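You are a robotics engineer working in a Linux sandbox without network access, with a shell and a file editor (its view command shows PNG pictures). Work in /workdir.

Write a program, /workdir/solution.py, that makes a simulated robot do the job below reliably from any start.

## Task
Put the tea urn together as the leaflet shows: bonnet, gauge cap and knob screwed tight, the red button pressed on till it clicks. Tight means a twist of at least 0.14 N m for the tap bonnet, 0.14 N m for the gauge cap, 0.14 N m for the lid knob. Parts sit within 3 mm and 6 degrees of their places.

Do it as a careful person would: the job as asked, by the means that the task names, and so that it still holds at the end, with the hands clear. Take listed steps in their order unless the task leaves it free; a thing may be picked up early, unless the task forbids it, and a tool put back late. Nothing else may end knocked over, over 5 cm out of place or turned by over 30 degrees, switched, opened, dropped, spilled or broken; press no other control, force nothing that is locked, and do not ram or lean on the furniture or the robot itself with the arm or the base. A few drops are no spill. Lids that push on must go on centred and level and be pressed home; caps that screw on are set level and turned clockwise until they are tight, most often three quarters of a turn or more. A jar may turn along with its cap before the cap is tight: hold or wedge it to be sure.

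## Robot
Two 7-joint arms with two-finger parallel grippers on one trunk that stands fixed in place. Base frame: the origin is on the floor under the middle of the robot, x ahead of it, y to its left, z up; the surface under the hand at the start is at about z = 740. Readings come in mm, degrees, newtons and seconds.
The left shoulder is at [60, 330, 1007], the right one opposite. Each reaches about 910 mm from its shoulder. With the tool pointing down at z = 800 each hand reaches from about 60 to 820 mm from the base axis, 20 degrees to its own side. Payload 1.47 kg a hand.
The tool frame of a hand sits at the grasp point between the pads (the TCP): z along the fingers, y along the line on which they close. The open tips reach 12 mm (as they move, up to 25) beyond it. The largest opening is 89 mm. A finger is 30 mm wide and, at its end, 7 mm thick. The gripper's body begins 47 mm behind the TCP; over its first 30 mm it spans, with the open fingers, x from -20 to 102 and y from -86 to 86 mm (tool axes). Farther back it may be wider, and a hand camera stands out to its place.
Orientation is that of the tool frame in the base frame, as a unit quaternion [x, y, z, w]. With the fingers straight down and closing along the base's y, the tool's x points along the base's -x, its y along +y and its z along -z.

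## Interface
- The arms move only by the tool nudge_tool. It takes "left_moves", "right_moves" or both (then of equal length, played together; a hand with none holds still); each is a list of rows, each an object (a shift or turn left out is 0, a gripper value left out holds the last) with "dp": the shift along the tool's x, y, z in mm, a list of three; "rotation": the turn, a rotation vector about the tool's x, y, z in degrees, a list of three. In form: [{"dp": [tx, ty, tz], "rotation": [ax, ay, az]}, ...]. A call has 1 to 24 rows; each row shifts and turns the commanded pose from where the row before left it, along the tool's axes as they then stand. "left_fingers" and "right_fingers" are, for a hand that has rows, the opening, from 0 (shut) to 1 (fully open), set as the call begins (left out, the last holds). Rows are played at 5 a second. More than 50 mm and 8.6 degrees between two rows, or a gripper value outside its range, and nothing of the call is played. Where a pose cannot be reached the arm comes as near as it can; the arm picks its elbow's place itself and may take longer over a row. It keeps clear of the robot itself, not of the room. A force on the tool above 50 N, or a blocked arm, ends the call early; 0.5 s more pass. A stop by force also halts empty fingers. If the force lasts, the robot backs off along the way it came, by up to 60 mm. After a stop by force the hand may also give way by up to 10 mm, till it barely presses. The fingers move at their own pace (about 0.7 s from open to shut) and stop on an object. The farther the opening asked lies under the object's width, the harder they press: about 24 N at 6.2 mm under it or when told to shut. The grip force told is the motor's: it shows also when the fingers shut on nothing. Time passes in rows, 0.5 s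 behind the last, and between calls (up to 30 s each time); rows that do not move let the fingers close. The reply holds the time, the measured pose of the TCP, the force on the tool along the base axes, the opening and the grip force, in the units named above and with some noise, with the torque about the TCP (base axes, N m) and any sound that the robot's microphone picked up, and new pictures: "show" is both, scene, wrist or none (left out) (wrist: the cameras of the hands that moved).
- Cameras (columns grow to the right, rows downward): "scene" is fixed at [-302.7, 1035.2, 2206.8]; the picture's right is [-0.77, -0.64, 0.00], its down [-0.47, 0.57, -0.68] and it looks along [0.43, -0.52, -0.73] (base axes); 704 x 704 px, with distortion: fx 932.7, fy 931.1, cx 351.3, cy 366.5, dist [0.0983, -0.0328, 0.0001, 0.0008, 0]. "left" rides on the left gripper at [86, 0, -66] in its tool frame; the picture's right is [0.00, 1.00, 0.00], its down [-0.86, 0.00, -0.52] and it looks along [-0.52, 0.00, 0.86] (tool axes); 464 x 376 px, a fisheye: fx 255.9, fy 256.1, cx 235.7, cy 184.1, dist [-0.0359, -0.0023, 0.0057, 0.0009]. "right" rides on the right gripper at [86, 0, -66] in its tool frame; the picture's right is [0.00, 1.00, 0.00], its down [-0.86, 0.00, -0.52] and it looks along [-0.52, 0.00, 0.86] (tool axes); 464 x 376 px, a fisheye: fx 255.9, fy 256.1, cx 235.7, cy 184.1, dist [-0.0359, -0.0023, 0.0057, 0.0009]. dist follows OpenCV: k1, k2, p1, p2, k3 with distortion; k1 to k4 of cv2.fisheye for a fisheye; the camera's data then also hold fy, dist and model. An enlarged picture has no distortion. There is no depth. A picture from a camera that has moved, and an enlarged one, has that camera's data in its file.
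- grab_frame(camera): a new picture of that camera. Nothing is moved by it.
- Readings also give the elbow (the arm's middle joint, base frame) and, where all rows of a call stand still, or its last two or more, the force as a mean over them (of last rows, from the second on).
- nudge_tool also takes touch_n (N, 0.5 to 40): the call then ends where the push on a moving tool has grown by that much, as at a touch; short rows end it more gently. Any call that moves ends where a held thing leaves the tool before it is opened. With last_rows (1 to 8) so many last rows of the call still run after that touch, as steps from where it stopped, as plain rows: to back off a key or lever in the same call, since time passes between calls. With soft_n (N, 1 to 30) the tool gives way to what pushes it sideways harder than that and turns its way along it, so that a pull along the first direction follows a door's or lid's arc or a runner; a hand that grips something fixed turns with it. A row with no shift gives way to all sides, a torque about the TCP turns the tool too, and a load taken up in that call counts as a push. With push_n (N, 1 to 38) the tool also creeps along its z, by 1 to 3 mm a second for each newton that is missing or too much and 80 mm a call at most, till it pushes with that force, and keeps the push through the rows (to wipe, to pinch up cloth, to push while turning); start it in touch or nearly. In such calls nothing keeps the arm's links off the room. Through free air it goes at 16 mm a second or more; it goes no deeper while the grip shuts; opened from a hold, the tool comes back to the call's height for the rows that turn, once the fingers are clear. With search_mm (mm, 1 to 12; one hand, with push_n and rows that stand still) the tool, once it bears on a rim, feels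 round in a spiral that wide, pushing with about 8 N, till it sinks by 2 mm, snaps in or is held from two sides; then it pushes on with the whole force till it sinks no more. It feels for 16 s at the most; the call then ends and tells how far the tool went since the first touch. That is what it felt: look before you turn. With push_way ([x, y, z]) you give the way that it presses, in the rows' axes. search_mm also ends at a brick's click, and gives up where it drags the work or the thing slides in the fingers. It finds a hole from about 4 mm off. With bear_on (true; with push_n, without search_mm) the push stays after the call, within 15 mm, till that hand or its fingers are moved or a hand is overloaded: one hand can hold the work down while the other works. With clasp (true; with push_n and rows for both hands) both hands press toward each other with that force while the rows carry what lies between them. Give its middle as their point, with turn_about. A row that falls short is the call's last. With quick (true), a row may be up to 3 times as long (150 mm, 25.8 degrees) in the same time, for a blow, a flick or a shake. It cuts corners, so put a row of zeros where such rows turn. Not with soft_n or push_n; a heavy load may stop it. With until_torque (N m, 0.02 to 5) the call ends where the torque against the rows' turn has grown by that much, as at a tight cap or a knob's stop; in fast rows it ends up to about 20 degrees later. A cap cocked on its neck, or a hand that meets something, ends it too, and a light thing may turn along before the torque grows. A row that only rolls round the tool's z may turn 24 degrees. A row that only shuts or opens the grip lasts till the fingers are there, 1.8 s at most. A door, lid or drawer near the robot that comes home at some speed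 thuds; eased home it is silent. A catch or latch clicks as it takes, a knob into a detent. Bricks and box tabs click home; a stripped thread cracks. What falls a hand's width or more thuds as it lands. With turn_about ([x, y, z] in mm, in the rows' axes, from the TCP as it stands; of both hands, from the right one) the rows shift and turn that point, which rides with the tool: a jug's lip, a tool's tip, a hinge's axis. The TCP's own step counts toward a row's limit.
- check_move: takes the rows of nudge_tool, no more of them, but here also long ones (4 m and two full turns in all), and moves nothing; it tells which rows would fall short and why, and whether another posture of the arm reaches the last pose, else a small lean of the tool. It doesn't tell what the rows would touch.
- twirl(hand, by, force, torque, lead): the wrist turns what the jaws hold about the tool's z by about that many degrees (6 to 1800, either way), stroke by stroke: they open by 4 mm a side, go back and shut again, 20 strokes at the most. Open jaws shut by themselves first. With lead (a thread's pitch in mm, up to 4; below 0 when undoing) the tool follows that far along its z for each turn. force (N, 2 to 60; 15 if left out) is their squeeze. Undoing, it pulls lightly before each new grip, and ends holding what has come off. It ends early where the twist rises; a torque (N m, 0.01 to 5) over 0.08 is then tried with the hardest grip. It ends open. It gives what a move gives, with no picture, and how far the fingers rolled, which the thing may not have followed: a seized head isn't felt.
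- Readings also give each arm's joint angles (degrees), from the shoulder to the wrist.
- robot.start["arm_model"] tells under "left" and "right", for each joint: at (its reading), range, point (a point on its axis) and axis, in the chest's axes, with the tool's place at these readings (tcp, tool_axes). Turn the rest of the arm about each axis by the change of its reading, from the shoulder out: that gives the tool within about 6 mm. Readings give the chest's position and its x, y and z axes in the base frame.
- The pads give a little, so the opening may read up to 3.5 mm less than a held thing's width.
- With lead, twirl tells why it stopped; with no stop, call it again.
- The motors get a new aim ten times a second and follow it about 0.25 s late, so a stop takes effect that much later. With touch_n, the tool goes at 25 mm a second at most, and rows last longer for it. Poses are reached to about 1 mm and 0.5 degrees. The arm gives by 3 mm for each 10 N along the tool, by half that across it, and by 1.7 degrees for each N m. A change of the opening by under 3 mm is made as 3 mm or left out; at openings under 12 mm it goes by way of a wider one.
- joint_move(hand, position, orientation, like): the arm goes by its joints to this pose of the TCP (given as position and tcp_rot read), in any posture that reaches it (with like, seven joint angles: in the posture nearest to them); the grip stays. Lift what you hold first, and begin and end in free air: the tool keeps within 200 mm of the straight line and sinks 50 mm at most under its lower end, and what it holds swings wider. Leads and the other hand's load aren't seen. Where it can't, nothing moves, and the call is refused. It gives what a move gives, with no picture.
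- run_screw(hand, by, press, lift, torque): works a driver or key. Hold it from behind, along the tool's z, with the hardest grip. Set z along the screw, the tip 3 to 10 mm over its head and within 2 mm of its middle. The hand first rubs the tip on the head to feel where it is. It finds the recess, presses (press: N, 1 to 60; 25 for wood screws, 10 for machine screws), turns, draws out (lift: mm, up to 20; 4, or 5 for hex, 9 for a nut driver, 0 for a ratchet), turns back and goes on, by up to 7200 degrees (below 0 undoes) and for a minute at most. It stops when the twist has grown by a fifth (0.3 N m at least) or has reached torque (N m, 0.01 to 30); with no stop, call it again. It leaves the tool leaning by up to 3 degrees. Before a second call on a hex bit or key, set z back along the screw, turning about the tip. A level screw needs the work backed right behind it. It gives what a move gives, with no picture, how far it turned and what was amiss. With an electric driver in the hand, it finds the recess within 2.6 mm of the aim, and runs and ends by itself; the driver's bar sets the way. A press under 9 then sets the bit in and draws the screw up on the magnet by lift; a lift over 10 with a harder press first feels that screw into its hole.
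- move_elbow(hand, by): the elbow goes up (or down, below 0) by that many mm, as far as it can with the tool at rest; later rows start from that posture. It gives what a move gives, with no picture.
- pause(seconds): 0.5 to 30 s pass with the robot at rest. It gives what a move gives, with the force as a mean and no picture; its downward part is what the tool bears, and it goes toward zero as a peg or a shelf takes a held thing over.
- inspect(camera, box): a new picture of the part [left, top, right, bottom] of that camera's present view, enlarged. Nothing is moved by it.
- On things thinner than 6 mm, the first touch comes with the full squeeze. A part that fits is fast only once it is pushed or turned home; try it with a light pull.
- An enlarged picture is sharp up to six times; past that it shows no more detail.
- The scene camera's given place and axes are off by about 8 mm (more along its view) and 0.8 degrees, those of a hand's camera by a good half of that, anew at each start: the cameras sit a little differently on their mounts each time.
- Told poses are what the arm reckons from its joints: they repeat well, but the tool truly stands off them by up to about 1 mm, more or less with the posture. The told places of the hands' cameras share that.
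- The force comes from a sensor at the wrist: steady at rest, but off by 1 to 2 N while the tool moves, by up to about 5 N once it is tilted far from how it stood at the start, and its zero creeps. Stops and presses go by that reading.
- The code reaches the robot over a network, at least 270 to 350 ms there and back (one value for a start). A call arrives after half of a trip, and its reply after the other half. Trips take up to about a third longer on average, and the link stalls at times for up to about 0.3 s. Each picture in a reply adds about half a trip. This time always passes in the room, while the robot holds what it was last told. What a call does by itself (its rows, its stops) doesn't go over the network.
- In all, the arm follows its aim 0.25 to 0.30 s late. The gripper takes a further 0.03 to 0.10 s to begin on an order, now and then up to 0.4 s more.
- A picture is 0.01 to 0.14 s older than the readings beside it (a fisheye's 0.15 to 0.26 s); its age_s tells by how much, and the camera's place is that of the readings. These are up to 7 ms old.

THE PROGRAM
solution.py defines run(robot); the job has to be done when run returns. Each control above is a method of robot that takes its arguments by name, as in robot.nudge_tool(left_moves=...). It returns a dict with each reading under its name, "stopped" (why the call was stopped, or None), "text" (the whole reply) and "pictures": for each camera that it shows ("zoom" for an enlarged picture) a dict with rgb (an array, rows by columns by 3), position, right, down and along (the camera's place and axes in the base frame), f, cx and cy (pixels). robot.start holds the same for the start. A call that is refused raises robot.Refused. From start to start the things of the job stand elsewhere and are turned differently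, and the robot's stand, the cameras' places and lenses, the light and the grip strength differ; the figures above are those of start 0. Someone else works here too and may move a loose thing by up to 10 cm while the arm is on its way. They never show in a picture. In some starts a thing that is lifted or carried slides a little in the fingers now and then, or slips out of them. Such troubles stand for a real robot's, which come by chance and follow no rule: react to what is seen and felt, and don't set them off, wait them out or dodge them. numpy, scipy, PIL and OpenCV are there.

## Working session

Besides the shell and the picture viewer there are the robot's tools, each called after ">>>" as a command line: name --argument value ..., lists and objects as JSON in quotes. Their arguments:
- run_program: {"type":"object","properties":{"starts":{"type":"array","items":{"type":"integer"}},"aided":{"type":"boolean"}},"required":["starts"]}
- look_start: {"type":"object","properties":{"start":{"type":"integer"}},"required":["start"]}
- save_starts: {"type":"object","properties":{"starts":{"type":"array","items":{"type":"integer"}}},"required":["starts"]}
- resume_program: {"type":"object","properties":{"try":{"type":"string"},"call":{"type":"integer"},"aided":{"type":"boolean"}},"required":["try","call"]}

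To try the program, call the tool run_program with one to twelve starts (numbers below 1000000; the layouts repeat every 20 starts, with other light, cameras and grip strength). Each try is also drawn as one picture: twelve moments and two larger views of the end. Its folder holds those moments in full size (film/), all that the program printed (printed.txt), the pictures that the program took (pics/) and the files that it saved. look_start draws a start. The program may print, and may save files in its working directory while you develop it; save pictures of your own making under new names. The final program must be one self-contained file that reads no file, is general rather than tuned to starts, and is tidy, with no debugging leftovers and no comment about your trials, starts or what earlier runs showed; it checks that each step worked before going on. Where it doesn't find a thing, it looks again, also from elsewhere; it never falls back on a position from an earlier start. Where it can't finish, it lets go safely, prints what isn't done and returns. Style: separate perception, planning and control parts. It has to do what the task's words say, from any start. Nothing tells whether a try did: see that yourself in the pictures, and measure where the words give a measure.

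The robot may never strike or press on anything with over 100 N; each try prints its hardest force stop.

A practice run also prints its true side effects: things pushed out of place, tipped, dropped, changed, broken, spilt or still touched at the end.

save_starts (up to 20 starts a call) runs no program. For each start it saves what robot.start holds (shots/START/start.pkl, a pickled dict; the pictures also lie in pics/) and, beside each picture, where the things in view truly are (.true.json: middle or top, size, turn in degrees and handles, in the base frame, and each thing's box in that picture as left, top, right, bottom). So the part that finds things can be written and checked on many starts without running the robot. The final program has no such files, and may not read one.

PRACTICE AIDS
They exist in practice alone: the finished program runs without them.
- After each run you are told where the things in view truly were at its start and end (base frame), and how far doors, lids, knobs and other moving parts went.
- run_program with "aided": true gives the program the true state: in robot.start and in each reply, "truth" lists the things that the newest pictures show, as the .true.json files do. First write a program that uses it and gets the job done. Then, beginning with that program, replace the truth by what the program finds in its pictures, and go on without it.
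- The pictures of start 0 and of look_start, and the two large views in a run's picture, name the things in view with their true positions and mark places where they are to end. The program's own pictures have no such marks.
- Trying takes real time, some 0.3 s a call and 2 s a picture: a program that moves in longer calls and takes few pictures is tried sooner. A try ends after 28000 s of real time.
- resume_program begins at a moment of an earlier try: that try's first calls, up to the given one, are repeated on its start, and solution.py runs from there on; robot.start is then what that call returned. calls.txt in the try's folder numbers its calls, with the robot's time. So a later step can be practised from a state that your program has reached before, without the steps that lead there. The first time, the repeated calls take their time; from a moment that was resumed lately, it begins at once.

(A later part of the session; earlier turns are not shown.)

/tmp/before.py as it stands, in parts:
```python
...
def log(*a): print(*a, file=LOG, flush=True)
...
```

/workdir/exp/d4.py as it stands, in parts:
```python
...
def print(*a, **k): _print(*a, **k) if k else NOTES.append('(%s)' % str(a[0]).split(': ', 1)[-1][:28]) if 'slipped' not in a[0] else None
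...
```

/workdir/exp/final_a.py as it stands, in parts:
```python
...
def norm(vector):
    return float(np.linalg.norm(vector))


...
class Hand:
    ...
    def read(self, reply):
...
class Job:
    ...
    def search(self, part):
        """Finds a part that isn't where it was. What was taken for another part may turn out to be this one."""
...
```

View /tmp/c1.png

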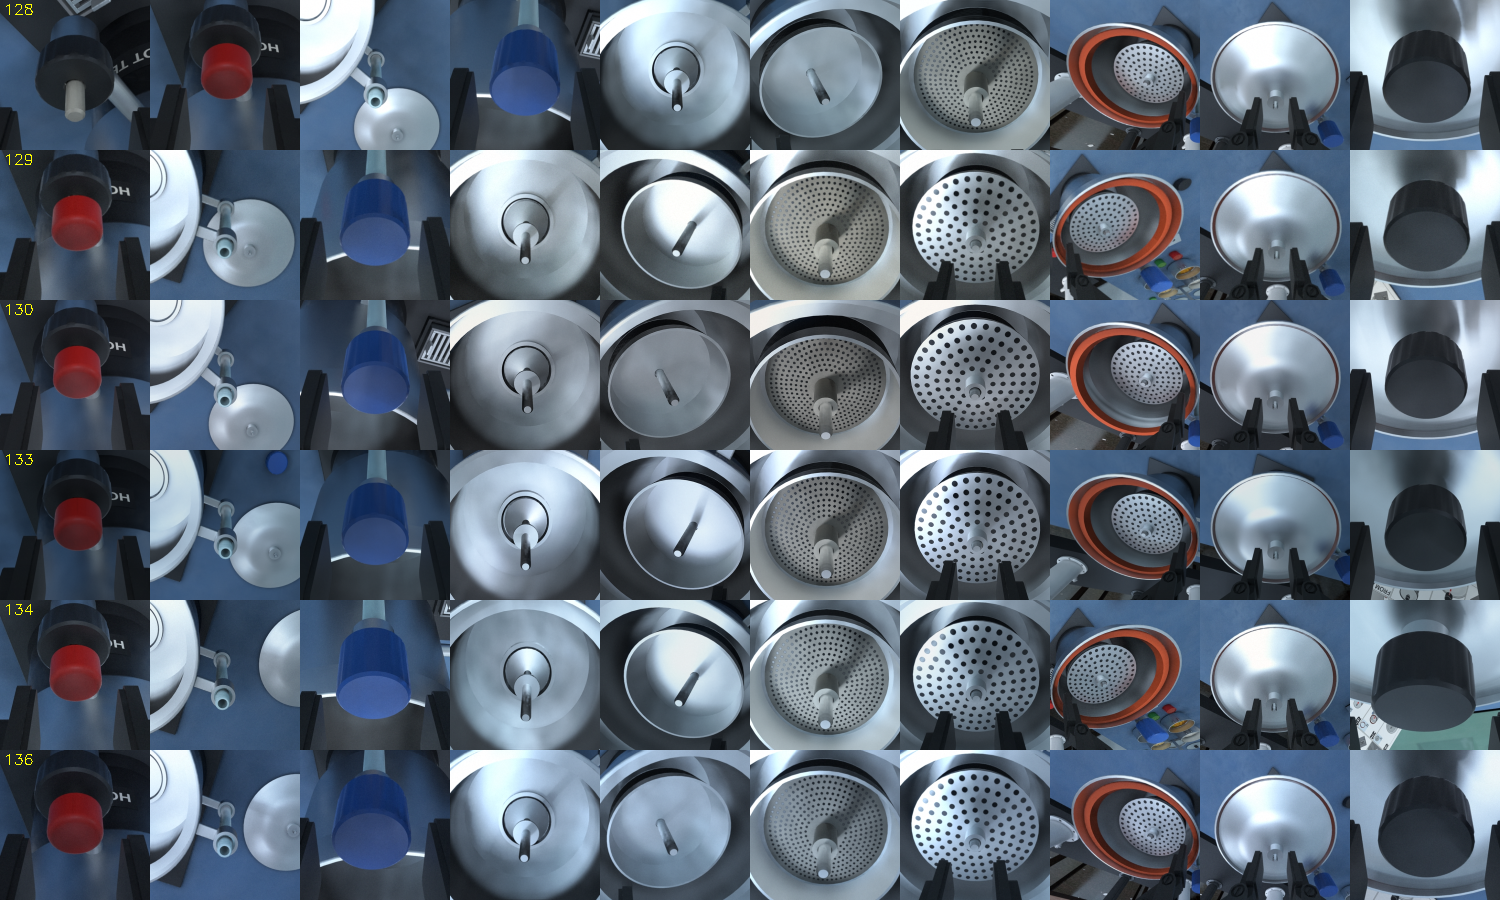

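View /tmp/c2.png

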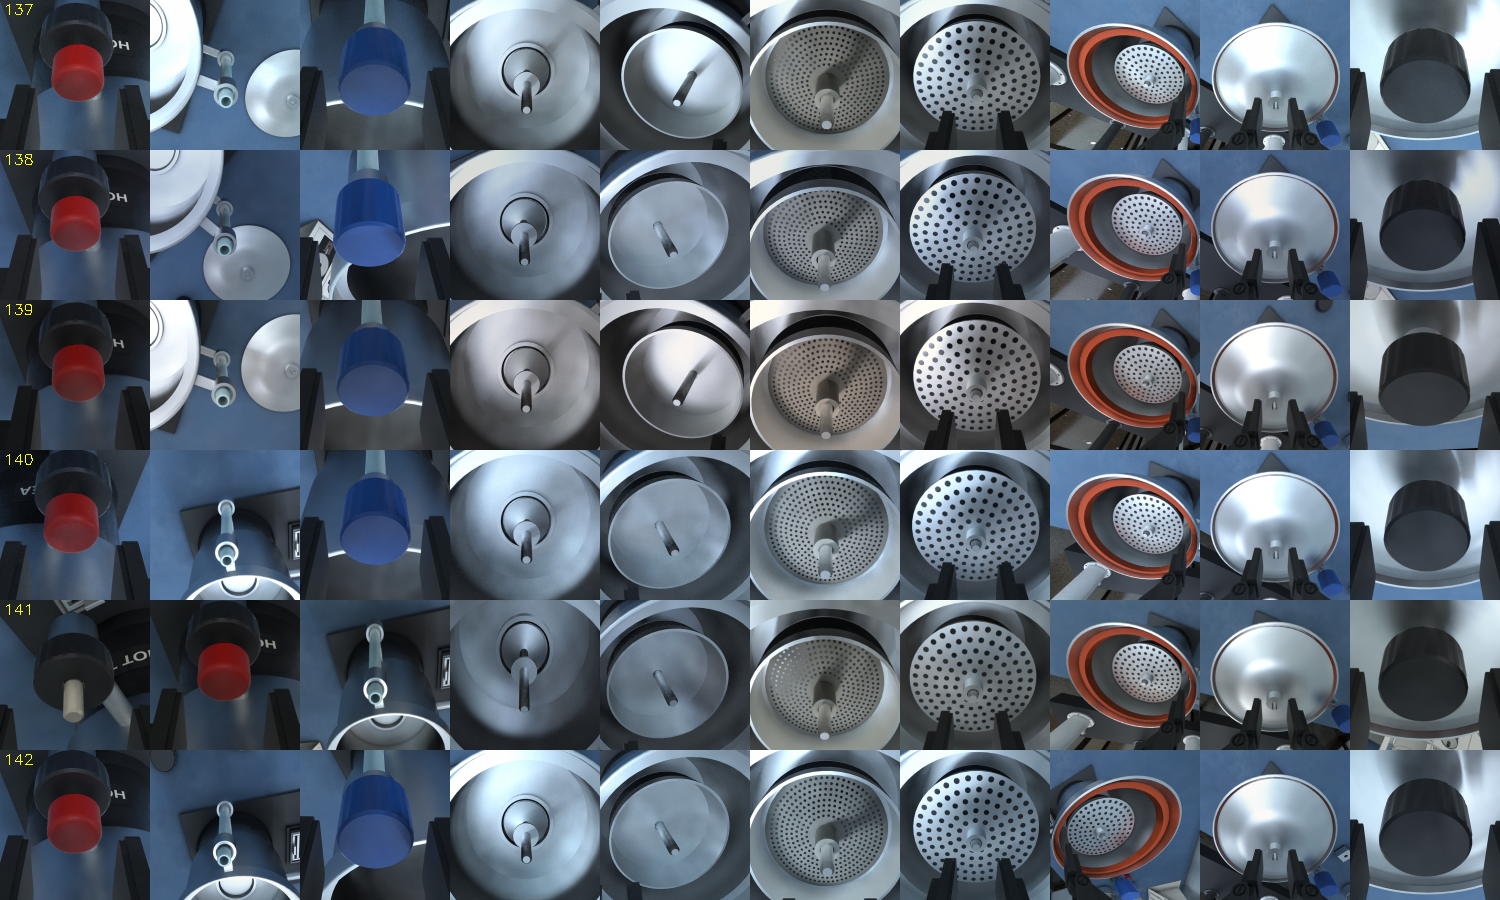

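>>> run_program --starts '[143,144,145,146,147,151,152,155,154,149,153,161]'

```text
start 143: the program ran to its end; ended at 1329 s after 681 calls; force stops 0; side effects: none; picture: runs/038_start143/film.png
truly, at the start (base frame, mm): drip pan middle [376.0, 411.0, 750.0], turned 70.0 degrees; drip grid middle [365.0, 41.0, 753.0], turned -93.0 degrees; tap plunger middle [467.0, 24.0, 763.0], turned 117.0 degrees; tap spring middle [749.0, -278.0, 746.0], turned 109.0 degrees; gauge tube middle [676.0, -486.0, 822.0], turned -102.0 degrees; pump stem middle [703.0, -201.0, 801.0], turned -23.0 degrees; leaf basket middle [613.0, 71.0, 762.0], turned -94.0 degrees; white filter disc middle [415.0, 253.0, 756.0], turned 86.0 degrees; water spreader middle [566.0, 247.0, 748.0], turned 71.0 degrees; sealing ring middle [449.0, -558.0, 745.0], turned -92.0 degrees; urn lid middle [475.0, -340.0, 759.0], turned -86.0 degrees; tap bonnet middle [352.0, -345.0, 748.0], turned 128.0 degrees; red tap button middle [630.0, -415.0, 747.0], turned 96.0 degrees; gauge cap middle [674.0, -333.0, 754.0], turned 124.0 degrees; lid knob middle [734.0, -609.0, 751.0], turned -111.0 degrees; tea urn middle [510.0, -118.0, 868.0], turned -90.0 degrees
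truly, at the end (base frame, mm): drip pan middle [421.0, -101.0, 756.0], turned -90.0 degrees; drip grid middle [422.0, -101.0, 763.0], turned -90.0 degrees; gauge tube middle [560.0, -210.0, 933.0], turned -70.0 degrees; sealing ring middle [560.0, -101.0, 978.0], turned -28.0 degrees; urn lid middle [560.0, -99.0, 1002.0], turned -65.0 degrees; tap bonnet middle [420.0, -101.0, 884.0], turned -52.0 degrees; red tap button middle [421.0, -101.0, 906.0], turned -93.0 degrees; gauge cap middle [560.0, -210.0, 1002.0], turned 148.0 degrees; lid knob middle [560.0, -99.0, 1023.0], turned 167.0 degrees; red tin lid middle [495.0, 689.0, 746.0], turned -90.0 degrees
urn lid: the fingers don't hold the urn lid: they stand at 0.0 mm
urn lid: the urn lid is not where it was seen
The urn is put together.

start 144: the program ran to its end; ended at 1158 s after 595 calls; force stops 0; side effects: none; picture: runs/038_start144/film.png
truly, at the start (base frame, mm): drip pan middle [535.0, 420.0, 750.0], turned -94.0 degrees; drip grid middle [535.0, 511.0, 753.0], turned -51.0 degrees; tap plunger middle [245.0, 148.0, 763.0], turned -160.0 degrees; tap spring middle [508.0, -418.0, 746.0], turned 137.0 degrees; gauge tube middle [564.0, -474.0, 822.0], turned -94.0 degrees; pump stem middle [606.0, 285.0, 801.0], turned 154.0 degrees; leaf basket middle [525.0, 175.0, 762.0], turned -90.0 degrees; white filter disc middle [390.0, 423.0, 756.0], turned 134.0 degrees; water spreader middle [337.0, 193.0, 748.0], turned -82.0 degrees; sealing ring middle [335.0, -485.0, 745.0], turned -96.0 degrees; urn lid middle [420.0, -282.0, 759.0], turned -93.0 degrees; tap bonnet middle [246.0, -288.0, 748.0], turned -18.0 degrees; red tap button middle [542.0, -295.0, 747.0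], turned 149.0 degrees; gauge cap middle [667.0, -303.0, 754.0], turned -156.0 degrees; lid knob middle [591.0, -177.0, 751.0], turned -97.0 degrees; tea urn middle [410.0, -18.0, 868.0], turned -90.0 degrees
truly, at the end (base frame, mm): drip pan middle [320.0, -2.0, 756.0], turned -90.0 degrees; drip grid middle [320.0, -1.0, 763.0], turned 90.0 degrees; gauge tube middle [460.0, -110.0, 933.0], turned -57.0 degrees; water spreader middle [460.0, -1.0, 958.0], turned -92.0 degrees; urn lid middle [458.0, 0.0, 1002.0], turned -67.0 degrees; tap bonnet middle [319.0, -1.0, 884.0], turned 128.0 degrees; red tap button middle [320.0, 0.0, 906.0], turned -41.0 degrees; gauge cap middle [460.0, -110.0, 1002.0], turned -127.0 degrees; lid knob middle [458.0, 0.0, 1023.0], turned -67.0 degrees; empty tier middle [385.0, -660.0, 765.0], turned -90.0 degrees; green chutney pot middle [483.0, -565.0, 753.0], turned -90.0 degrees; red pickle pot middle [557.0, -565.0, 753.0], turned -90.0 degrees; tube holder middle [564.0, -474.0, 757.0], turned -94.0 degrees
tap spring: the tap spring is not where it was seen
The urn is put together.

start 145: the program ran to its end; ended at 1154 s after 616 calls; force stops 0; side effects: none; picture: runs/038_start145/film.png
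truly, at the start (base frame, mm): drip pan middle [553.0, 449.0, 750.0], turned -17.0 degrees; drip grid middle [448.0, 489.0, 753.0], turned -117.0 degrees; tap plunger middle [602.0, 306.0, 763.0], turned 150.0 degrees; tap spring middle [241.0, -64.0, 746.0], turned 102.0 degrees; gauge tube middle [556.0, -339.0, 822.0], turned -117.0 degrees; pump stem middle [439.0, 375.0, 801.0], turned -138.0 degrees; leaf basket middle [533.0, 212.0, 762.0], turned -95.0 degrees; white filter disc middle [295.0, 397.0, 756.0], turned 35.0 degrees; water spreader middle [372.0, 218.0, 748.0], turned -85.0 degrees; sealing ring middle [294.0, -419.0, 745.0], turned 92.0 degrees; urn lid middle [353.0, -211.0, 759.0], turned -68.0 degrees; tap bonnet middle [722.0, -72.0, 748.0], turned 29.0 degrees; red tap button middle [607.0, 106.0, 747.0], turned -15.0 degrees; gauge cap middle [479.0, -371.0, 754.0], turned -128.0 degrees; lid knob middle [428.0, -429.0, 751.0], turned 5.0 degrees; tea urn middle [410.0, 32.0, 868.0], turned -90.0 degrees
truly, at the end (base frame, mm): drip pan middle [321.0, 50.0, 756.0], turned 90.0 degrees; drip grid middle [321.0, 51.0, 763.0], turned 90.0 degrees; gauge tube middle [459.0, -60.0, 933.0], turned -76.0 degrees; sealing ring middle [461.0, 48.0, 978.0], turned 87.0 degrees; urn lid middle [461.0, 51.0, 1002.0], turned -40.0 degrees; tap bonnet middle [320.0, 50.0, 884.0], turned -64.0 degrees; red tap button middle [320.0, 49.0, 906.0], turned 176.0 degrees; gauge cap middle [460.0, -60.0, 1002.0], turned -98.0 degrees; lid knob middle [461.0, 51.0, 1023.0], turned 63.0 degrees; empty tier middle [385.0, -610.0, 765.0], turned -90.0 degrees; green chutney pot middle [483.0, -515.0, 753.0], turned -90.0 degrees; red pickle pot middle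 [557.0, -515.0, 753.0], turned -90.0 degrees; chapati tier middle [390.0, -775.0, 765.0], turned -90.0 degrees; curry tier middle [540.0, -635.0, 765.0], turned -90.0 degrees
urn lid: it slipped out of the fingers
The urn is put together.

start 146: the program ran to its end; ended at 1197 s after 638 calls; force stops 0; side effects: none; picture: runs/038_start146/film.png
truly, at the start (base frame, mm): drip pan middle [561.0, 425.0, 750.0], turned 25.0 degrees; drip grid middle [448.0, 396.0, 753.0], turned -86.0 degrees; tap plunger middle [497.0, 225.0, 763.0], turned 141.0 degrees; gauge tube middle [718.0, -414.0, 822.0], turned -66.0 degrees; pump stem middle [590.0, 277.0, 801.0], turned -35.0 degrees; leaf basket middle [572.0, 119.0, 762.0], turned -88.0 degrees; white filter disc middle [352.0, 276.0, 756.0], turned -63.0 degrees; water spreader middle [421.0, 129.0, 748.0], turned -91.0 degrees; sealing ring middle [452.0, -497.0, 745.0], turned 90.0 degrees; urn lid middle [458.0, -306.0, 759.0], turned -79.0 degrees; tap bonnet middle [284.0, -169.0, 748.0], turned 143.0 degrees; red tap button middle [614.0, -373.0, 747.0], turned 162.0 degrees; gauge cap middle [325.0, -345.0, 754.0], turned 176.0 degrees; lid knob middle [630.0, -500.0, 751.0], turned 107.0 degrees; tea urn middle [460.0, -68.0, 868.0], turned -90.0 degrees
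truly, at the end (base frame, mm): drip pan middle [371.0, -49.0, 756.0], turned 90.0 degrees; drip grid middle [371.0, -48.0, 763.0], turned 90.0 degrees; gauge tube middle [509.0, -160.0, 933.0], turned -39.0 degrees; water spreader middle [510.0, -50.0, 958.0], turned -101.0 degrees; urn lid middle [510.0, -50.0, 1002.0], turned -42.0 degrees; gauge cap middle [510.0, -160.0, 1002.0], turned -162.0 degrees; lid knob middle [510.0, -50.0, 1023.0], turned 175.0 degrees; empty tier middle [435.0, -710.0, 765.0], turned -90.0 degrees; green chutney pot middle [533.0, -615.0, 753.0], turned -90.0 degrees; red tin lid middle [445.0, 739.0, 746.0], turned -90.0 degrees
drip pan: the left arm was stopped: stopped (left hand): the held thing left the tool; the commanded pose is now the measured one
The urn is put together.

start 147: the program ran to its end; ended at 1126 s after 599 calls; force stops 0; side effects: none; picture: runs/038_start147/film.png
truly, at the start (base frame, mm): drip pan middle [315.0, 408.0, 750.0], turned 162.0 degrees; drip grid middle [313.0, 253.0, 753.0], turned -5.0 degrees; tap plunger middle [228.0, 104.0, 763.0], turned -159.0 degrees; tap spring middle [201.0, -162.0, 746.0], turned 90.0 degrees; gauge tube middle [673.0, -446.0, 822.0], turned -84.0 degrees; pump stem middle [544.0, 324.0, 801.0], turned -176.0 degrees; leaf basket middle [671.0, -103.0, 762.0], turned -13.0 degrees; white filter disc middle [417.0, 321.0, 756.0], turned -90.0 degrees; water spreader middle [456.0, 132.0, 748.0], turned 23.0 degrees; sealing ring middle [325.0, -507.0, 745.0], turned 169.0 degrees; urn lid middle [340.0, -290.0, 759.0], turned -98.0 degrees; tap bonnet middle [286.0, 80.0, 748.0], turned 136.0 degrees; red tap button middle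 [588.0, -230.0, 747.0], turned -7.0 degrees; gauge cap middle [541.0, -209.0, 754.0], turned -114.0 degrees; lid knob middle [550.0, -321.0, 751.0], turned 72.0 degrees; tea urn middle [410.0, -68.0, 868.0], turned -90.0 degrees
truly, at the end (base frame, mm): drip pan middle [321.0, -50.0, 756.0], turned -91.0 degrees; drip grid middle [320.0, -49.0, 763.0], turned -91.0 degrees; gauge tube middle [460.0, -160.0, 933.0], turned -55.0 degrees; sealing ring middle [460.0, -51.0, 978.0], turned -136.0 degrees; urn lid middle [461.0, -49.0, 1002.0], turned -69.0 degrees; tap bonnet middle [320.0, -50.0, 884.0], turned 86.0 degrees; red tap button middle [321.0, -49.0, 906.0], turned 178.0 degrees; gauge cap middle [460.0, -160.0, 1002.0], turned -106.0 degrees; lid knob middle [461.0, -49.0, 1023.0], turned 115.0 degrees; empty tier middle [385.0, -710.0, 765.0], turned -90.0 degrees; green chutney pot middle [483.0, -615.0, 753.0], turned -90.0 degrees; red tin lid middle [395.0, 739.0, 746.0], turned -90.0 degrees
sealing ring: the fingers didn't get down beside the sealing ring
sealing ring: the sealing ring is not where it was seen
The urn is put together.

start 151: the program ran to its end; ended at 1341 s after 721 calls; force stops 0; side effects: none; picture: runs/038_start151/film.png
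truly, at the start (base frame, mm): drip pan middle [650.0, 348.0, 750.0], turned 56.0 degrees; drip grid middle [495.0, 234.0, 753.0], turned -164.0 degrees; tap plunger middle [638.0, -132.0, 763.0], turned -17.0 degrees; tap spring middle [524.0, -494.0, 746.0], turned 39.0 degrees; gauge tube middle [608.0, -481.0, 822.0], turned -91.0 degrees; pump stem middle [507.0, 413.0, 801.0], turned 178.0 degrees; leaf basket middle [633.0, 186.0, 762.0], turned -163.0 degrees; white filter disc middle [323.0, 307.0, 756.0], turned 176.0 degrees; water spreader middle [458.0, 119.0, 748.0], turned -90.0 degrees; sealing ring middle [378.0, -516.0, 745.0], turned 45.0 degrees; urn lid middle [481.0, -279.0, 759.0], turned -95.0 degrees; tap bonnet middle [359.0, -239.0, 748.0], turned -173.0 degrees; red tap button middle [662.0, -328.0, 747.0], turned 44.0 degrees; gauge cap middle [655.0, -219.0, 754.0], turned 87.0 degrees; lid knob middle [741.0, -403.0, 751.0], turned -42.0 degrees; tea urn middle [460.0, -68.0, 868.0], turned -90.0 degrees
truly, at the end (base frame, mm): drip pan middle [371.0, -50.0, 756.0], turned -90.0 degrees; drip grid middle [371.0, -50.0, 763.0], turned 90.0 degrees; gauge tube middle [510.0, -160.0, 933.0], turned -55.0 degrees; water spreader middle [511.0, -52.0, 958.0], turned -100.0 degrees; urn lid middle [509.0, -49.0, 1002.0], turned -52.0 degrees; tap bonnet middle [370.0, -51.0, 884.0], turned 7.0 degrees; red tap button middle [370.0, -50.0, 906.0], turned 170.0 degrees; gauge cap middle [510.0, -160.0, 1002.0], turned 97.0 degrees; lid knob middle [509.0, -49.0, 1023.0], turned 6.0 degrees; empty tier middle [435.0, -710.0, 765.0], turned -90.0 degrees; green chutney pot middle [533.0, -615.0, 753.0], turned -90.0 degrees; red tin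 lid middle [445.0, 739.0, 746.0], turned -90.0 degrees
red tap button: the fingers don't hold the red tap button: they stand at 0.0 mm
red tap button: the red tap button is not where it was seen
The urn is put together.

start 152: the program ran to its end; ended at 1110 s after 593 calls; force stops 0; side effects: none; picture: runs/038_start152/film.png
truly, at the start (base frame, mm): drip pan middle [499.0, 388.0, 750.0], turned 40.0 degrees; drip grid middle [272.0, 305.0, 753.0], turned 175.0 degrees; tap plunger middle [241.0, 170.0, 763.0], turned 6.0 degrees; tap spring middle [288.0, -269.0, 746.0], turned -138.0 degrees; gauge tube middle [585.0, -374.0, 822.0], turned -90.0 degrees; pump stem middle [299.0, 455.0, 801.0], turned -70.0 degrees; leaf basket middle [557.0, 153.0, 762.0], turned -109.0 degrees; white filter disc middle [378.0, 298.0, 756.0], turned -85.0 degrees; water spreader middle [337.0, 137.0, 748.0], turned -92.0 degrees; sealing ring middle [341.0, -548.0, 745.0], turned 1.0 degrees; urn lid middle [437.0, -280.0, 759.0], turned -78.0 degrees; tap bonnet middle [245.0, -218.0, 748.0], turned -70.0 degrees; red tap button middle [440.0, -416.0, 747.0], turned -67.0 degrees; gauge cap middle [652.0, -200.0, 754.0], turned 44.0 degrees; lid knob middle [611.0, -498.0, 751.0], turned 164.0 degrees; tea urn middle [410.0, -68.0, 868.0], turned -90.0 degrees
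truly, at the end (base frame, mm): drip pan middle [321.0, -50.0, 756.0], turned -90.0 degrees; drip grid middle [320.0, -50.0, 763.0], turned 90.0 degrees; gauge tube middle [460.0, -160.0, 933.0], turned -70.0 degrees; water spreader middle [461.0, -51.0, 958.0], turned -98.0 degrees; urn lid middle [461.0, -49.0, 1002.0], turned -56.0 degrees; gauge cap middle [460.0, -160.0, 1002.0], turned 55.0 degrees; lid knob middle [461.0, -49.0, 1023.0], turned -134.0 degrees; empty tier middle [385.0, -710.0, 765.0], turned -90.0 degrees; green chutney pot middle [483.0, -615.0, 753.0], turned -90.0 degrees; red tin lid middle [395.0, 739.0, 746.0], turned -90.0 degrees
leaf basket: the fingers don't hold the leaf basket: they stand at 0.0 mm
leaf basket: the leaf basket is not where it was seen
The urn is put together.

start 155: the program ran to its end; ended at 1224 s after 635 calls; force stops 0; side effects: none; picture: runs/038_start155/film.png
truly, at the start (base frame, mm): drip pan middle [408.0, 387.0, 750.0], turned -22.0 degrees; drip grid middle [448.0, 510.0, 753.0], turned -144.0 degrees; tap plunger middle [556.0, 176.0, 763.0], turned 54.0 degrees; tap spring middle [789.0, -34.0, 746.0], turned -28.0 degrees; gauge tube middle [610.0, -282.0, 822.0], turned -91.0 degrees; pump stem middle [392.0, 183.0, 801.0], turned -95.0 degrees; leaf basket middle [619.0, 360.0, 762.0], turned 145.0 degrees; white filter disc middle [591.0, 511.0, 756.0], turned -95.0 degrees; water spreader middle [719.0, 99.0, 748.0], turned 2.0 degrees; sealing ring middle [449.0, -424.0, 745.0], turned 100.0 degrees; urn lid middle [464.0, -206.0, 759.0], turned -83.0 degrees; tap bonnet middle [658.0, -137.0, 748.0], turned -88.0 degrees; red tap button middle [715.0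, -214.0, 747.0], turned 10.0 degrees; gauge cap middle [692.0, -22.0, 754.0], turned 166.0 degrees; lid knob middle [754.0, -280.0, 751.0], turned 123.0 degrees; tea urn middle [510.0, 32.0, 868.0], turned -90.0 degrees
truly, at the end (base frame, mm): drip pan middle [421.0, 51.0, 756.0], turned 90.0 degrees; drip grid middle [421.0, 52.0, 763.0], turned -90.0 degrees; gauge tube middle [560.0, -60.0, 933.0], turned 170.0 degrees; water spreader middle [561.0, 50.0, 958.0], turned -113.0 degrees; sealing ring middle [558.0, 50.0, 978.0], turned 161.0 degrees; urn lid middle [559.0, 51.0, 1002.0], turned -61.0 degrees; tap bonnet middle [420.0, 50.0, 884.0], turned 72.0 degrees; red tap button middle [421.0, 50.0, 906.0], turned -135.0 degrees; gauge cap middle [560.0, -60.0, 1002.0], turned -74.0 degrees; lid knob middle [559.0, 51.0, 1023.0], turned 167.0 degrees; empty tier middle [485.0, -610.0, 765.0], turned -90.0 degrees
The urn is put together.

start 154: the program ran to its end; ended at 1271 s after 636 calls; force stops 0; side effects: none; picture: runs/038_start154/film.png
truly, at the start (base frame, mm): drip pan middle [569.0, 410.0, 750.0], turned 174.0 degrees; drip grid middle [373.0, 493.0, 753.0], turned 110.0 degrees; tap plunger middle [343.0, 103.0, 763.0], turned -20.0 degrees; tap spring middle [721.0, 103.0, 746.0], turned 145.0 degrees; gauge tube middle [601.0, -442.0, 822.0], turned -92.0 degrees; pump stem middle [370.0, 201.0, 801.0], turned 162.0 degrees; leaf basket middle [650.0, 249.0, 762.0], turned -70.0 degrees; white filter disc middle [398.0, 322.0, 756.0], turned 103.0 degrees; water spreader middle [488.0, 183.0, 748.0], turned -96.0 degrees; sealing ring middle [430.0, -482.0, 745.0], turned 92.0 degrees; urn lid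 middle [580.0, -253.0, 759.0], turned -88.0 degrees; tap bonnet middle [339.0, 10.0, 748.0], turned 80.0 degrees; red tap button middle [710.0, -460.0, 747.0], turned 27.0 degrees; gauge cap middle [769.0, -106.0, 754.0], turned 75.0 degrees; lid knob middle [744.0, 25.0, 751.0], turned -85.0 degrees; tea urn middle [510.0, -18.0, 868.0], turned -90.0 degrees
truly, at the end (base frame, mm): drip pan middle [421.0, 0.0, 756.0], turned -90.0 degrees; drip grid middle [421.0, 0.0, 763.0], turned -90.0 degrees; urn lid middle [560.0, 0.0, 1002.0], turned -92.0 degrees; tap bonnet middle [420.0, 0.0, 884.0], turned 89.0 degrees; red tap button middle [421.0, 0.0, 906.0], turned 167.0 degrees; gauge cap middle [560.0, -110.0, 1002.0], turned -128.0 degrees; lid knob middle [560.0, 0.0, 1023.0], turned 27.0 degrees; empty tier middle [485.0, -660.0, 765.0], turned -90.0 degrees
The urn is put together.

start 149: the program ran to its end; ended at 1086 s after 563 calls; force stops 0; side effects: none; picture: runs/038_start149/film.png
truly, at the start (base frame, mm): drip pan middle [566.0, 450.0, 750.0], turned -86.0 degrees; drip grid middle [256.0, 266.0, 753.0], turned 160.0 degrees; tap plunger middle [275.0, 176.0, 763.0], turned -60.0 degrees; gauge tube middle [581.0, -417.0, 822.0], turned -98.0 degrees; pump stem middle [369.0, 497.0, 801.0], turned -99.0 degrees; leaf basket middle [589.0, 234.0, 762.0], turned -94.0 degrees; white filter disc middle [437.0, 345.0, 756.0], turned 154.0 degrees; water spreader middle [399.0, 176.0, 748.0], turned -94.0 degrees; sealing ring middle [339.0, -479.0, 745.0], turned -10.0 degrees; urn lid middle [365.0, -243.0, 759.0], turned -62.0 degrees; tap bonnet middle [236.0, 117.0, 748.0], turned 74.0 degrees; red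 tap button middle [643.0, -32.0, 747.0], turned 64.0 degrees; gauge cap middle [630.0, -495.0, 754.0], turned 140.0 degrees; lid knob middle [697.0, -222.0, 751.0], turned -154.0 degrees; tea urn middle [410.0, -18.0, 868.0], turned -90.0 degrees; tea urn leaflet middle [774.0, 295.0, 873.0], turned -90.0 degrees
truly, at the end (base frame, mm): drip pan middle [321.0, 0.0, 756.0], turned -90.0 degrees; drip grid middle [320.0, 0.0, 763.0], turned -91.0 degrees; gauge tube middle [460.0, -110.0, 933.0], turned -76.0 degrees; water spreader middle [460.0, -2.0, 958.0], turned -103.0 degrees; urn lid middle [459.0, 1.0, 1002.0], turned -41.0 degrees; tap bonnet middle [320.0, 0.0, 884.0], turned -61.0 degrees; red tap button middle [321.0, 1.0, 906.0], turned -126.0 degrees; gauge cap middle [459.0, -110.0, 1002.0], turned -179.0 degrees; lid knob middle [459.0, 1.0, 1023.0], turned -125.0 degrees; empty tier middle [385.0, -660.0, 765.0], turned -90.0 degrees; green chutney pot middle [483.0, -565.0, 753.0], turned -90.0 degrees; red pickle pot middle [557.0, -565.0, 753.0], turned -90.0 degrees
The urn is put together.

start 153: the program ran to its end; ended at 1146 s after 612 calls; force stops 0; side effects: none; picture: runs/038_start153/film.png
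truly, at the start (base frame, mm): drip pan middle [660.0, 401.0, 750.0], turned -40.0 degrees; drip grid middle [371.0, 119.0, 753.0], turned 12.0 degrees; tap plunger middle [470.0, 74.0, 763.0], turned -118.0 degrees; tap spring middle [652.0, -431.0, 746.0], turned 168.0 degrees; gauge tube middle [718.0, -504.0, 822.0], turned -58.0 degrees; pump stem middle [373.0, 236.0, 801.0], turned 165.0 degrees; leaf basket middle [655.0, 206.0, 762.0], turned -86.0 degrees; white filter disc middle [414.0, 343.0, 756.0], turned -180.0 degrees; water spreader middle [515.0, 160.0, 748.0], turned 92.0 degrees; sealing ring middle [396.0, -531.0, 745.0], turned 90.0 degrees; urn lid middle [498.0, -272.0, 759.0], turned -88.0 degrees; tap bonnet middle [749.0, -19.0, 748.0], turned -66.0 degrees; red tap button middle [692.0, -399.0, 747.0], turned 137.0 degrees; gauge cap middle [627.0, -215.0, 754.0], turned 123.0 degrees; lid knob middle [451.0, -405.0, 751.0], turned 52.0 degrees; tea urn middle [510.0, -68.0, 868.0], turned -90.0 degrees
truly, at the end (base frame, mm): drip pan middle [421.0, -51.0, 756.0], turned -90.0 degrees; drip grid middle [421.0, -50.0, 763.0], turned -90.0 degrees; gauge tube middle [560.0, -160.0, 933.0], turned -24.0 degrees; water spreader middle [560.0, -50.0, 958.0], turned 67.0 degrees; urn lid middle [560.0, -50.0, 1002.0], turned -87.0 degrees; tap bonnet middle [420.0, -50.0, 884.0], turned -30.0 degrees; gauge cap middle [560.0, -160.0, 1002.0], turned 128.0 degrees; lid knob middle [560.0, -50.0, 1023.0], turned 91.0 degrees; empty tier middle [485.0, -710.0, 765.0], turned -90.0 degrees
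The urn is put together.

start 161: the program ran to its end; ended at 2227 s after 1110 calls; force stops 0; side effects: none; picture: runs/038_start161/film.png
truly, at the start (base frame, mm): drip pan middle [708.0, 409.0, 750.0], turned -175.0 degrees; drip grid middle [528.0, 411.0, 753.0], turned 29.0 degrees; tap plunger middle [419.0, 355.0, 763.0], turned -136.0 degrees; gauge tube middle [821.0, -487.0, 822.0], turned -72.0 degrees; pump stem middle [696.0, 209.0, 801.0], turned 16.0 degrees; leaf basket middle [578.0, 107.0, 762.0], turned 89.0 degrees; white filter disc middle [579.0, 292.0, 756.0], turned 165.0 degrees; water spreader middle [418.0, 168.0, 748.0], turned 88.0 degrees; sealing ring middle [461.0, -520.0, 745.0], turned 73.0 degrees; urn lid middle [504.0, -319.0, 759.0], turned -178.0 degrees; tap bonnet middle [629.0, -296.0, 748.0], turned 48.0 degrees; red tap button middle [362.0, -262.0, 747.0], turned 75.0 degrees; gauge cap middle [650.0, -536.0, 754.0], turned 151.0 degrees; lid knob middle [386.0, -201.0, 751.0], turned 89.0 degrees; tea urn middle [560.0, -68.0, 868.0], turned -90.0 degrees
truly, at the end (base frame, mm): drip pan middle [471.0, -50.0, 756.0], turned -90.0 degrees; drip grid middle [470.0, -49.0, 763.0], turned -90.0 degrees; pump stem middle [611.0, -50.0, 911.0], turned -135.0 degrees; water spreader middle [611.0, -50.0, 958.0], turned 46.0 degrees; sealing ring middle [613.0, -61.0, 992.0], turned 122.0 degrees; urn lid middle [504.0, -319.0, 759.0], turned -178.0 degrees; tap bonnet middle [470.0, -51.0, 884.0], turned -137.0 degrees; red tap button middle [469.0, -50.0, 906.0], turned -156.0 degrees; gauge cap middle [610.0, -160.0, 1002.0], turned -165.0 degrees; lid knob middle [386.0, -201.0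, 751.0], turned 89.0 degrees
gauge tube: it slipped out of the fingers
leaf basket: it slipped out of the fingers
white filter disc: it slipped out of the fingers
sealing ring: the right arm was stopped: stopped (right hand): the held thing left the tool; the commanded pose is now the measured one
Stopped: the sealing ring is not to be seen on the table.
Not done: sealing ring, urn lid, lid knob.
```

View /workdir/runs/038_start161/film.png

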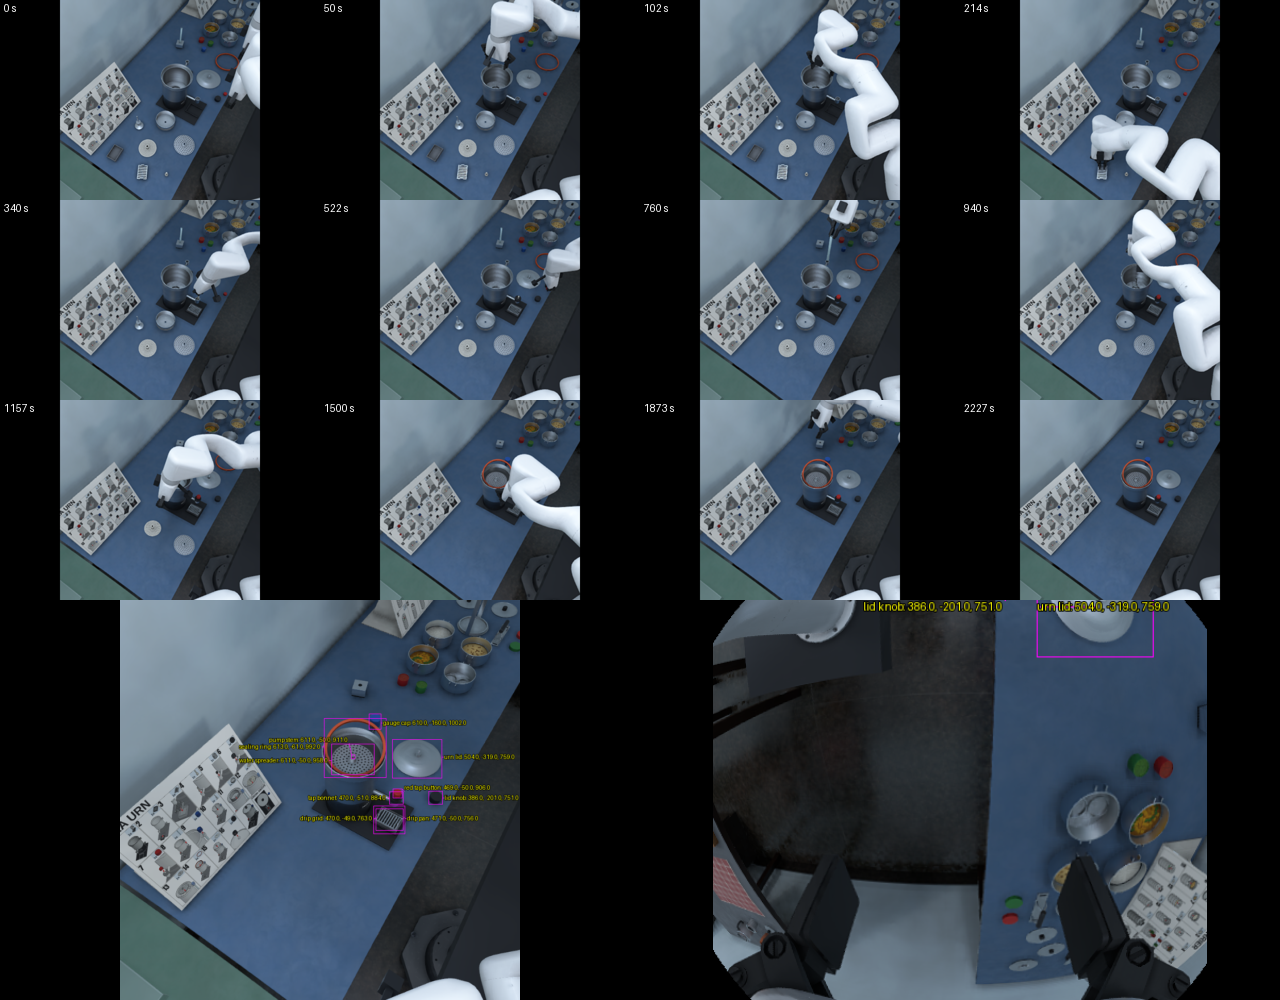

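```bash
cd /workdir
awk '{print $1,$2,$4}' runs/038_start161/calls.txt | sed -n 800,900p | tr '\n' ';'; ls runs/038_start161/pics | grep png | tail -90 | tr '\n' ' '
```

```text
800 1474.7 grab_frame;801 1477.1 joint_move;802 1478.4 pause;803 1478.7 grab_frame;804 1484.0 joint_move;805 1485.3 pause;806 1485.6 grab_frame;807 1487.4 joint_move;808 1488.7 pause;809 1489.1 grab_frame;810 1492.0 joint_move;811 1495.0 joint_move;812 1496.3 pause;813 1496.7 grab_frame;814 1499.7 joint_move;815 1501.0 pause;816 1501.4 grab_frame;817 1504.2 joint_move;818 1505.6 pause;819 1506.0 grab_frame;820 1508.6 joint_move;821 1509.9 pause;822 1510.2 grab_frame;823 1512.8 joint_move;824 1514.1 pause;825 1514.4 grab_frame;826 1516.7 joint_move;827 1518.0 pause;828 1518.3 grab_frame;829 1525.8 joint_move;830 1531.6 joint_move;831 1534.2 nudge_tool;832 1535.5 pause;833 1535.9 inspect;834 1547.1 nudge_tool;835 1549.2 joint_move;836 1551.9 nudge_tool;837 1553.2 pause;838 1553.5 inspect;839 1565.3 nudge_tool;840 1571.2 joint_move;841 1575.8 joint_move;842 1576.9 nudge_tool;843 1578.2 pause;844 1580.1 nudge_tool;845 1581.9 nudge_tool;846 1583.1 nudge_tool;847 1584.3 nudge_tool;848 1585.4 nudge_tool;849 1586.6 nudge_tool;850 1587.9 pause;851 1588.2 inspect;852 1590.4 nudge_tool;853 1591.6 nudge_tool;854 1592.8 nudge_tool;855 1594.0 nudge_tool;856 1595.2 nudge_tool;857 1596.2 nudge_tool;858 1597.6 pause;859 1598.8 nudge_tool;860 1602.1 joint_move;861 1604.0 nudge_tool;862 1605.3 pause;863 1605.6 inspect;864 1628.8 nudge_tool;865 1634.8 joint_move;866 1636.8 joint_move;867 1638.5 nudge_tool;868 1639.8 pause;869 1640.2 inspect;870 1642.0 nudge_tool;871 1644.8 joint_move;872 1646.5 nudge_tool;873 1647.8 pause;874 1648.1 inspect;875 1650.0 nudge_tool;876 1652.8 joint_move;877 1654.4 nudge_tool;878 1655.7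 pause;879 1656.0 inspect;880 1686.9 nudge_tool;881 1692.1 joint_move;882 1694.1 nudge_tool;883 1695.4 pause;884 1695.8 inspect;885 1698.0 nudge_tool;886 1700.5 joint_move;887 1702.3 nudge_tool;888 1703.6 nudge_tool;889 1704.9 nudge_tool;890 1706.0 nudge_tool;891 1707.3 pause;892 1708.5 nudge_tool;893 1709.8 nudge_tool;894 1711.2 pause;895 1711.5 inspect;896 1713.0 nudge_tool;897 1714.9 nudge_tool;898 1716.2 nudge_tool;899 1717.2 nudge_tool;900 1718.5 pause;414_left.png 417_left.png 420_left.png 423_left.png 426_left.png 431_zoom.png 437_zoom.png 442_zoom.png 468_zoom.png 476_zoom.png 480_right.png 492_zoom.png 520_zoom.png 530_left.png 553_zoom.png 561_zoom.png 565_left.png 574_left.png 577_left.png 580_left.png 583_left.png 586_left.png 590_left.png 595_right.png 598_right.png 601_right.png 604_right.png 607_right.png 610_right.png 613_right.png 616_right.png 622_zoom.png 627_zoom.png 632_zoom.png 637_left.png 647_zoom.png 654_zoom.png 659_left.png 690_right.png 713_right.png 716_right.png 720_right.png 723_right.png 726_right.png 729_right.png 732_right.png 735_right.png 740_left.png 743_left.png 746_left.png 749_left.png 752_left.png 755_left.png 761_zoom.png 766_zoom.png 771_zoom.png 786_right.png 808_zoom.png 815_zoom.png 820_right.png 829_zoom.png 836_zoom.png 841_right.png 854_right.png 857_right.png 860_right.png 863_right.png 866_right.png 869_right.png 872_right.png 875_right.png 879_left.png 883_left.png 886_left.png 889_left.png 892_left.png 895_left.png 900_zoom.png 905_zoom.png 919_zoom.png 931_zoom.png 937_zoom.png 942_zoom.png 947_zoom.png 953_zoom.png 964_zoom.png 982_zoom.png 992_right.png 996_right.png 999_right.png 
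```

```bash
cd /workdir; grep -h -i "left the tool" runs/036_start10[13]/log.txt | head -5 | cut -c1-260; cat > /tmp/slips.py <<'EOF'
import glob,re,numpy as np
n=0
for d in sorted(glob.glob('/workdir/runs/0[123]*')):
    try: L=open(d+'/log.txt').read().split('\n')
    except: continue
    urn=None; part=None; tg=None; pg=None; lastt=None; lastp=None
    for l in L:
        if l.startswith('cal '): urn=np.array(re.findall(r'\[([^\]]*)\]',l)[2].split(),float)
        if l.startswith('plan '): part=re.split(' left| right',l[5:])[0]
        m=re.search(r"^#(\d+) (\d+)s (\w+) (\w) .*?p \[([^\]]*)\]",l)
        if m: lastt=int(m[2]); lastp=np.array(m[5].split(),float)
        if l.strip().startswith('gap '): tg=lastt; pg=lastp
        if m and 'left the tool' in l and urn is not None and tg:
            print(d[-12:],'%-18s'%part,m[3][:5],'t+%d'%(lastt-tg),'moved %.0f'%np.linalg.norm((lastp-pg)[:2]),'rise %.0f'%(lastp[2]-pg[2]),'to urn %.0f'%np.linalg.norm((lastp-urn)[:2])); n+=1
print(n)
EOF
python3 /tmp/slips.py | head -70
```

```text
#477 907s nudge l 5  p [586.7 118.4 873.5] yaw -149.9 f [-0.4 -0.3 -0.3] m [ 0.03 -0.07  0.01] gap 0.0 22.7 q 22 24 0 101 0 55 52 STOP in row 1 (left hand): the held thing left the tool; the commanded pose is now the measured
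/019_start20 tap plunger        joint t+28 moved 91 rise 295 to urn 331
/019_start29 drip grid          nudge t+3 moved 1 rise 207 to urn 355
/020_start20 leaf basket        nudge t+1 moved 0 rise 54 to urn 284
/020_start22 tap plunger        joint t+6 moved 34 rise 293 to urn 182
/020_start24 drip pan           nudge t+20 moved 462 rise 118 to urn 221
/020_start24 tap spring         nudge t+3 moved 1 rise 58 to urn 421
/020_start34 drip grid          nudge t+2 moved 0 rise 55 to urn 528
/020_start34 pump stem          nudge t+2 moved 1 rise 59 to urn 277
/020_start35 pump stem          nudge t+2 moved 0 rise 56 to urn 214
/020_start36 water spreader     nudge t+4 moved 1 rise 185 to urn 259
/020_start38 drip grid          nudge t+1 moved 1 rise 52 to urn 209
/020_start38 sealing ring       nudge t+2 moved 1 rise 57 to urn 504
/021_start20 sealing ring       nudge t+3 moved 0 rise 117 to urn 561
/021_start21 water spreader     nudge t+5 moved 0 rise 221 to urn 290
/021_start22 drip grid          nudge t+2 moved 1 rise 55 to urn 465
/021_start24 water spreader     nudge t+1 moved 1 rise 51 to urn 228
/021_start27 drip grid          nudge t+2 moved 0 rise 56 to urn 308
/021_start29 pump stem          nudge t+2 moved 0 rise 59 to urn 506
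/021_start31 lid knob           nudge t+7 moved 1 rise 130 to urn 422
/023_start41 drip pan           joint t+15 moved 30 rise 294 to urn 487
/023_start41 tap plunger        joint t+7 moved 201 rise 301 to urn 247
/023_start41 tap plunger        joint t+7 moved 75 rise 299 to urn 335
/023_start47 white filter disc  joint t+6 moved 175 rise 308 to urn 200
/024_start22 pump stem          nudge t+4 moved 29 rise 69 to urn 413
/025_start54 urn lid            nudge t+4 moved 0 rise 259 to urn 254
/025_start62 gauge tube         nudge t+1 moved 0 rise 40 to urn 369
/027_start70 urn lid            nudge t+4 moved 0 rise 260 to urn 255
/027_start71 drip pan           joint t+6 moved 13 rise 208 to urn 248
/027_start73 pump stem          nudge t+2 moved 0 rise 59 to urn 341
/030_start76 urn lid            nudge t+1 moved 0 rise 61 to urn 228
/030_start83 tap spring         joint t+16 moved 303 rise 295 to urn 58
/031_start21 drip pan           nudge t+2 moved 1 rise 60 to urn 499
/031_start21 drip pan           nudge t+2 moved 0 rise 62 to urn 509
/031_start27 pump stem          nudge t+2 moved 1 rise 59 to urn 238
/031_start31 red tap button     joint t+9 moved 240 rise 198 to urn 246
/035_start90 drip pan           nudge t+2 moved 1 rise 58 to urn 497
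/035_start93 tap spring         nudge t+4 moved 1 rise 60 to urn 392
/035_start96 pump stem          joint t+5 moved 185 rise 75 to urn 300
/035_start96 pump stem          joint t+12 moved 79 rise 126 to urn 383
/035_start96 urn lid            nudge t+3 moved 0 rise 196 to urn 229
/035_start97 water spreader     nudge t+2 moved 1 rise 67 to urn 185
036_start103 leaf basket        nudge t+3 moved 0 rise 75 to urn 220
036_start104 leaf basket        nudge t+1 moved 1 rise 58 to urn 240
036_start106 drip grid          nudge t+2 moved 1 rise 49 to urn 449
036_start106 red tap button     joint t+5 moved 63 rise 64 to urn 313
036_start107 drip grid          nudge t+1 moved 0 rise 56 to urn 307
036_start107 tap spring         joint t+6 moved 84 rise 124 to urn 205
036_start111 drip pan           nudge t+1 moved 0 rise 52 to urn 261
036_start114 lid knob           nudge t+2 moved 0 rise 49 to urn 186
49
```

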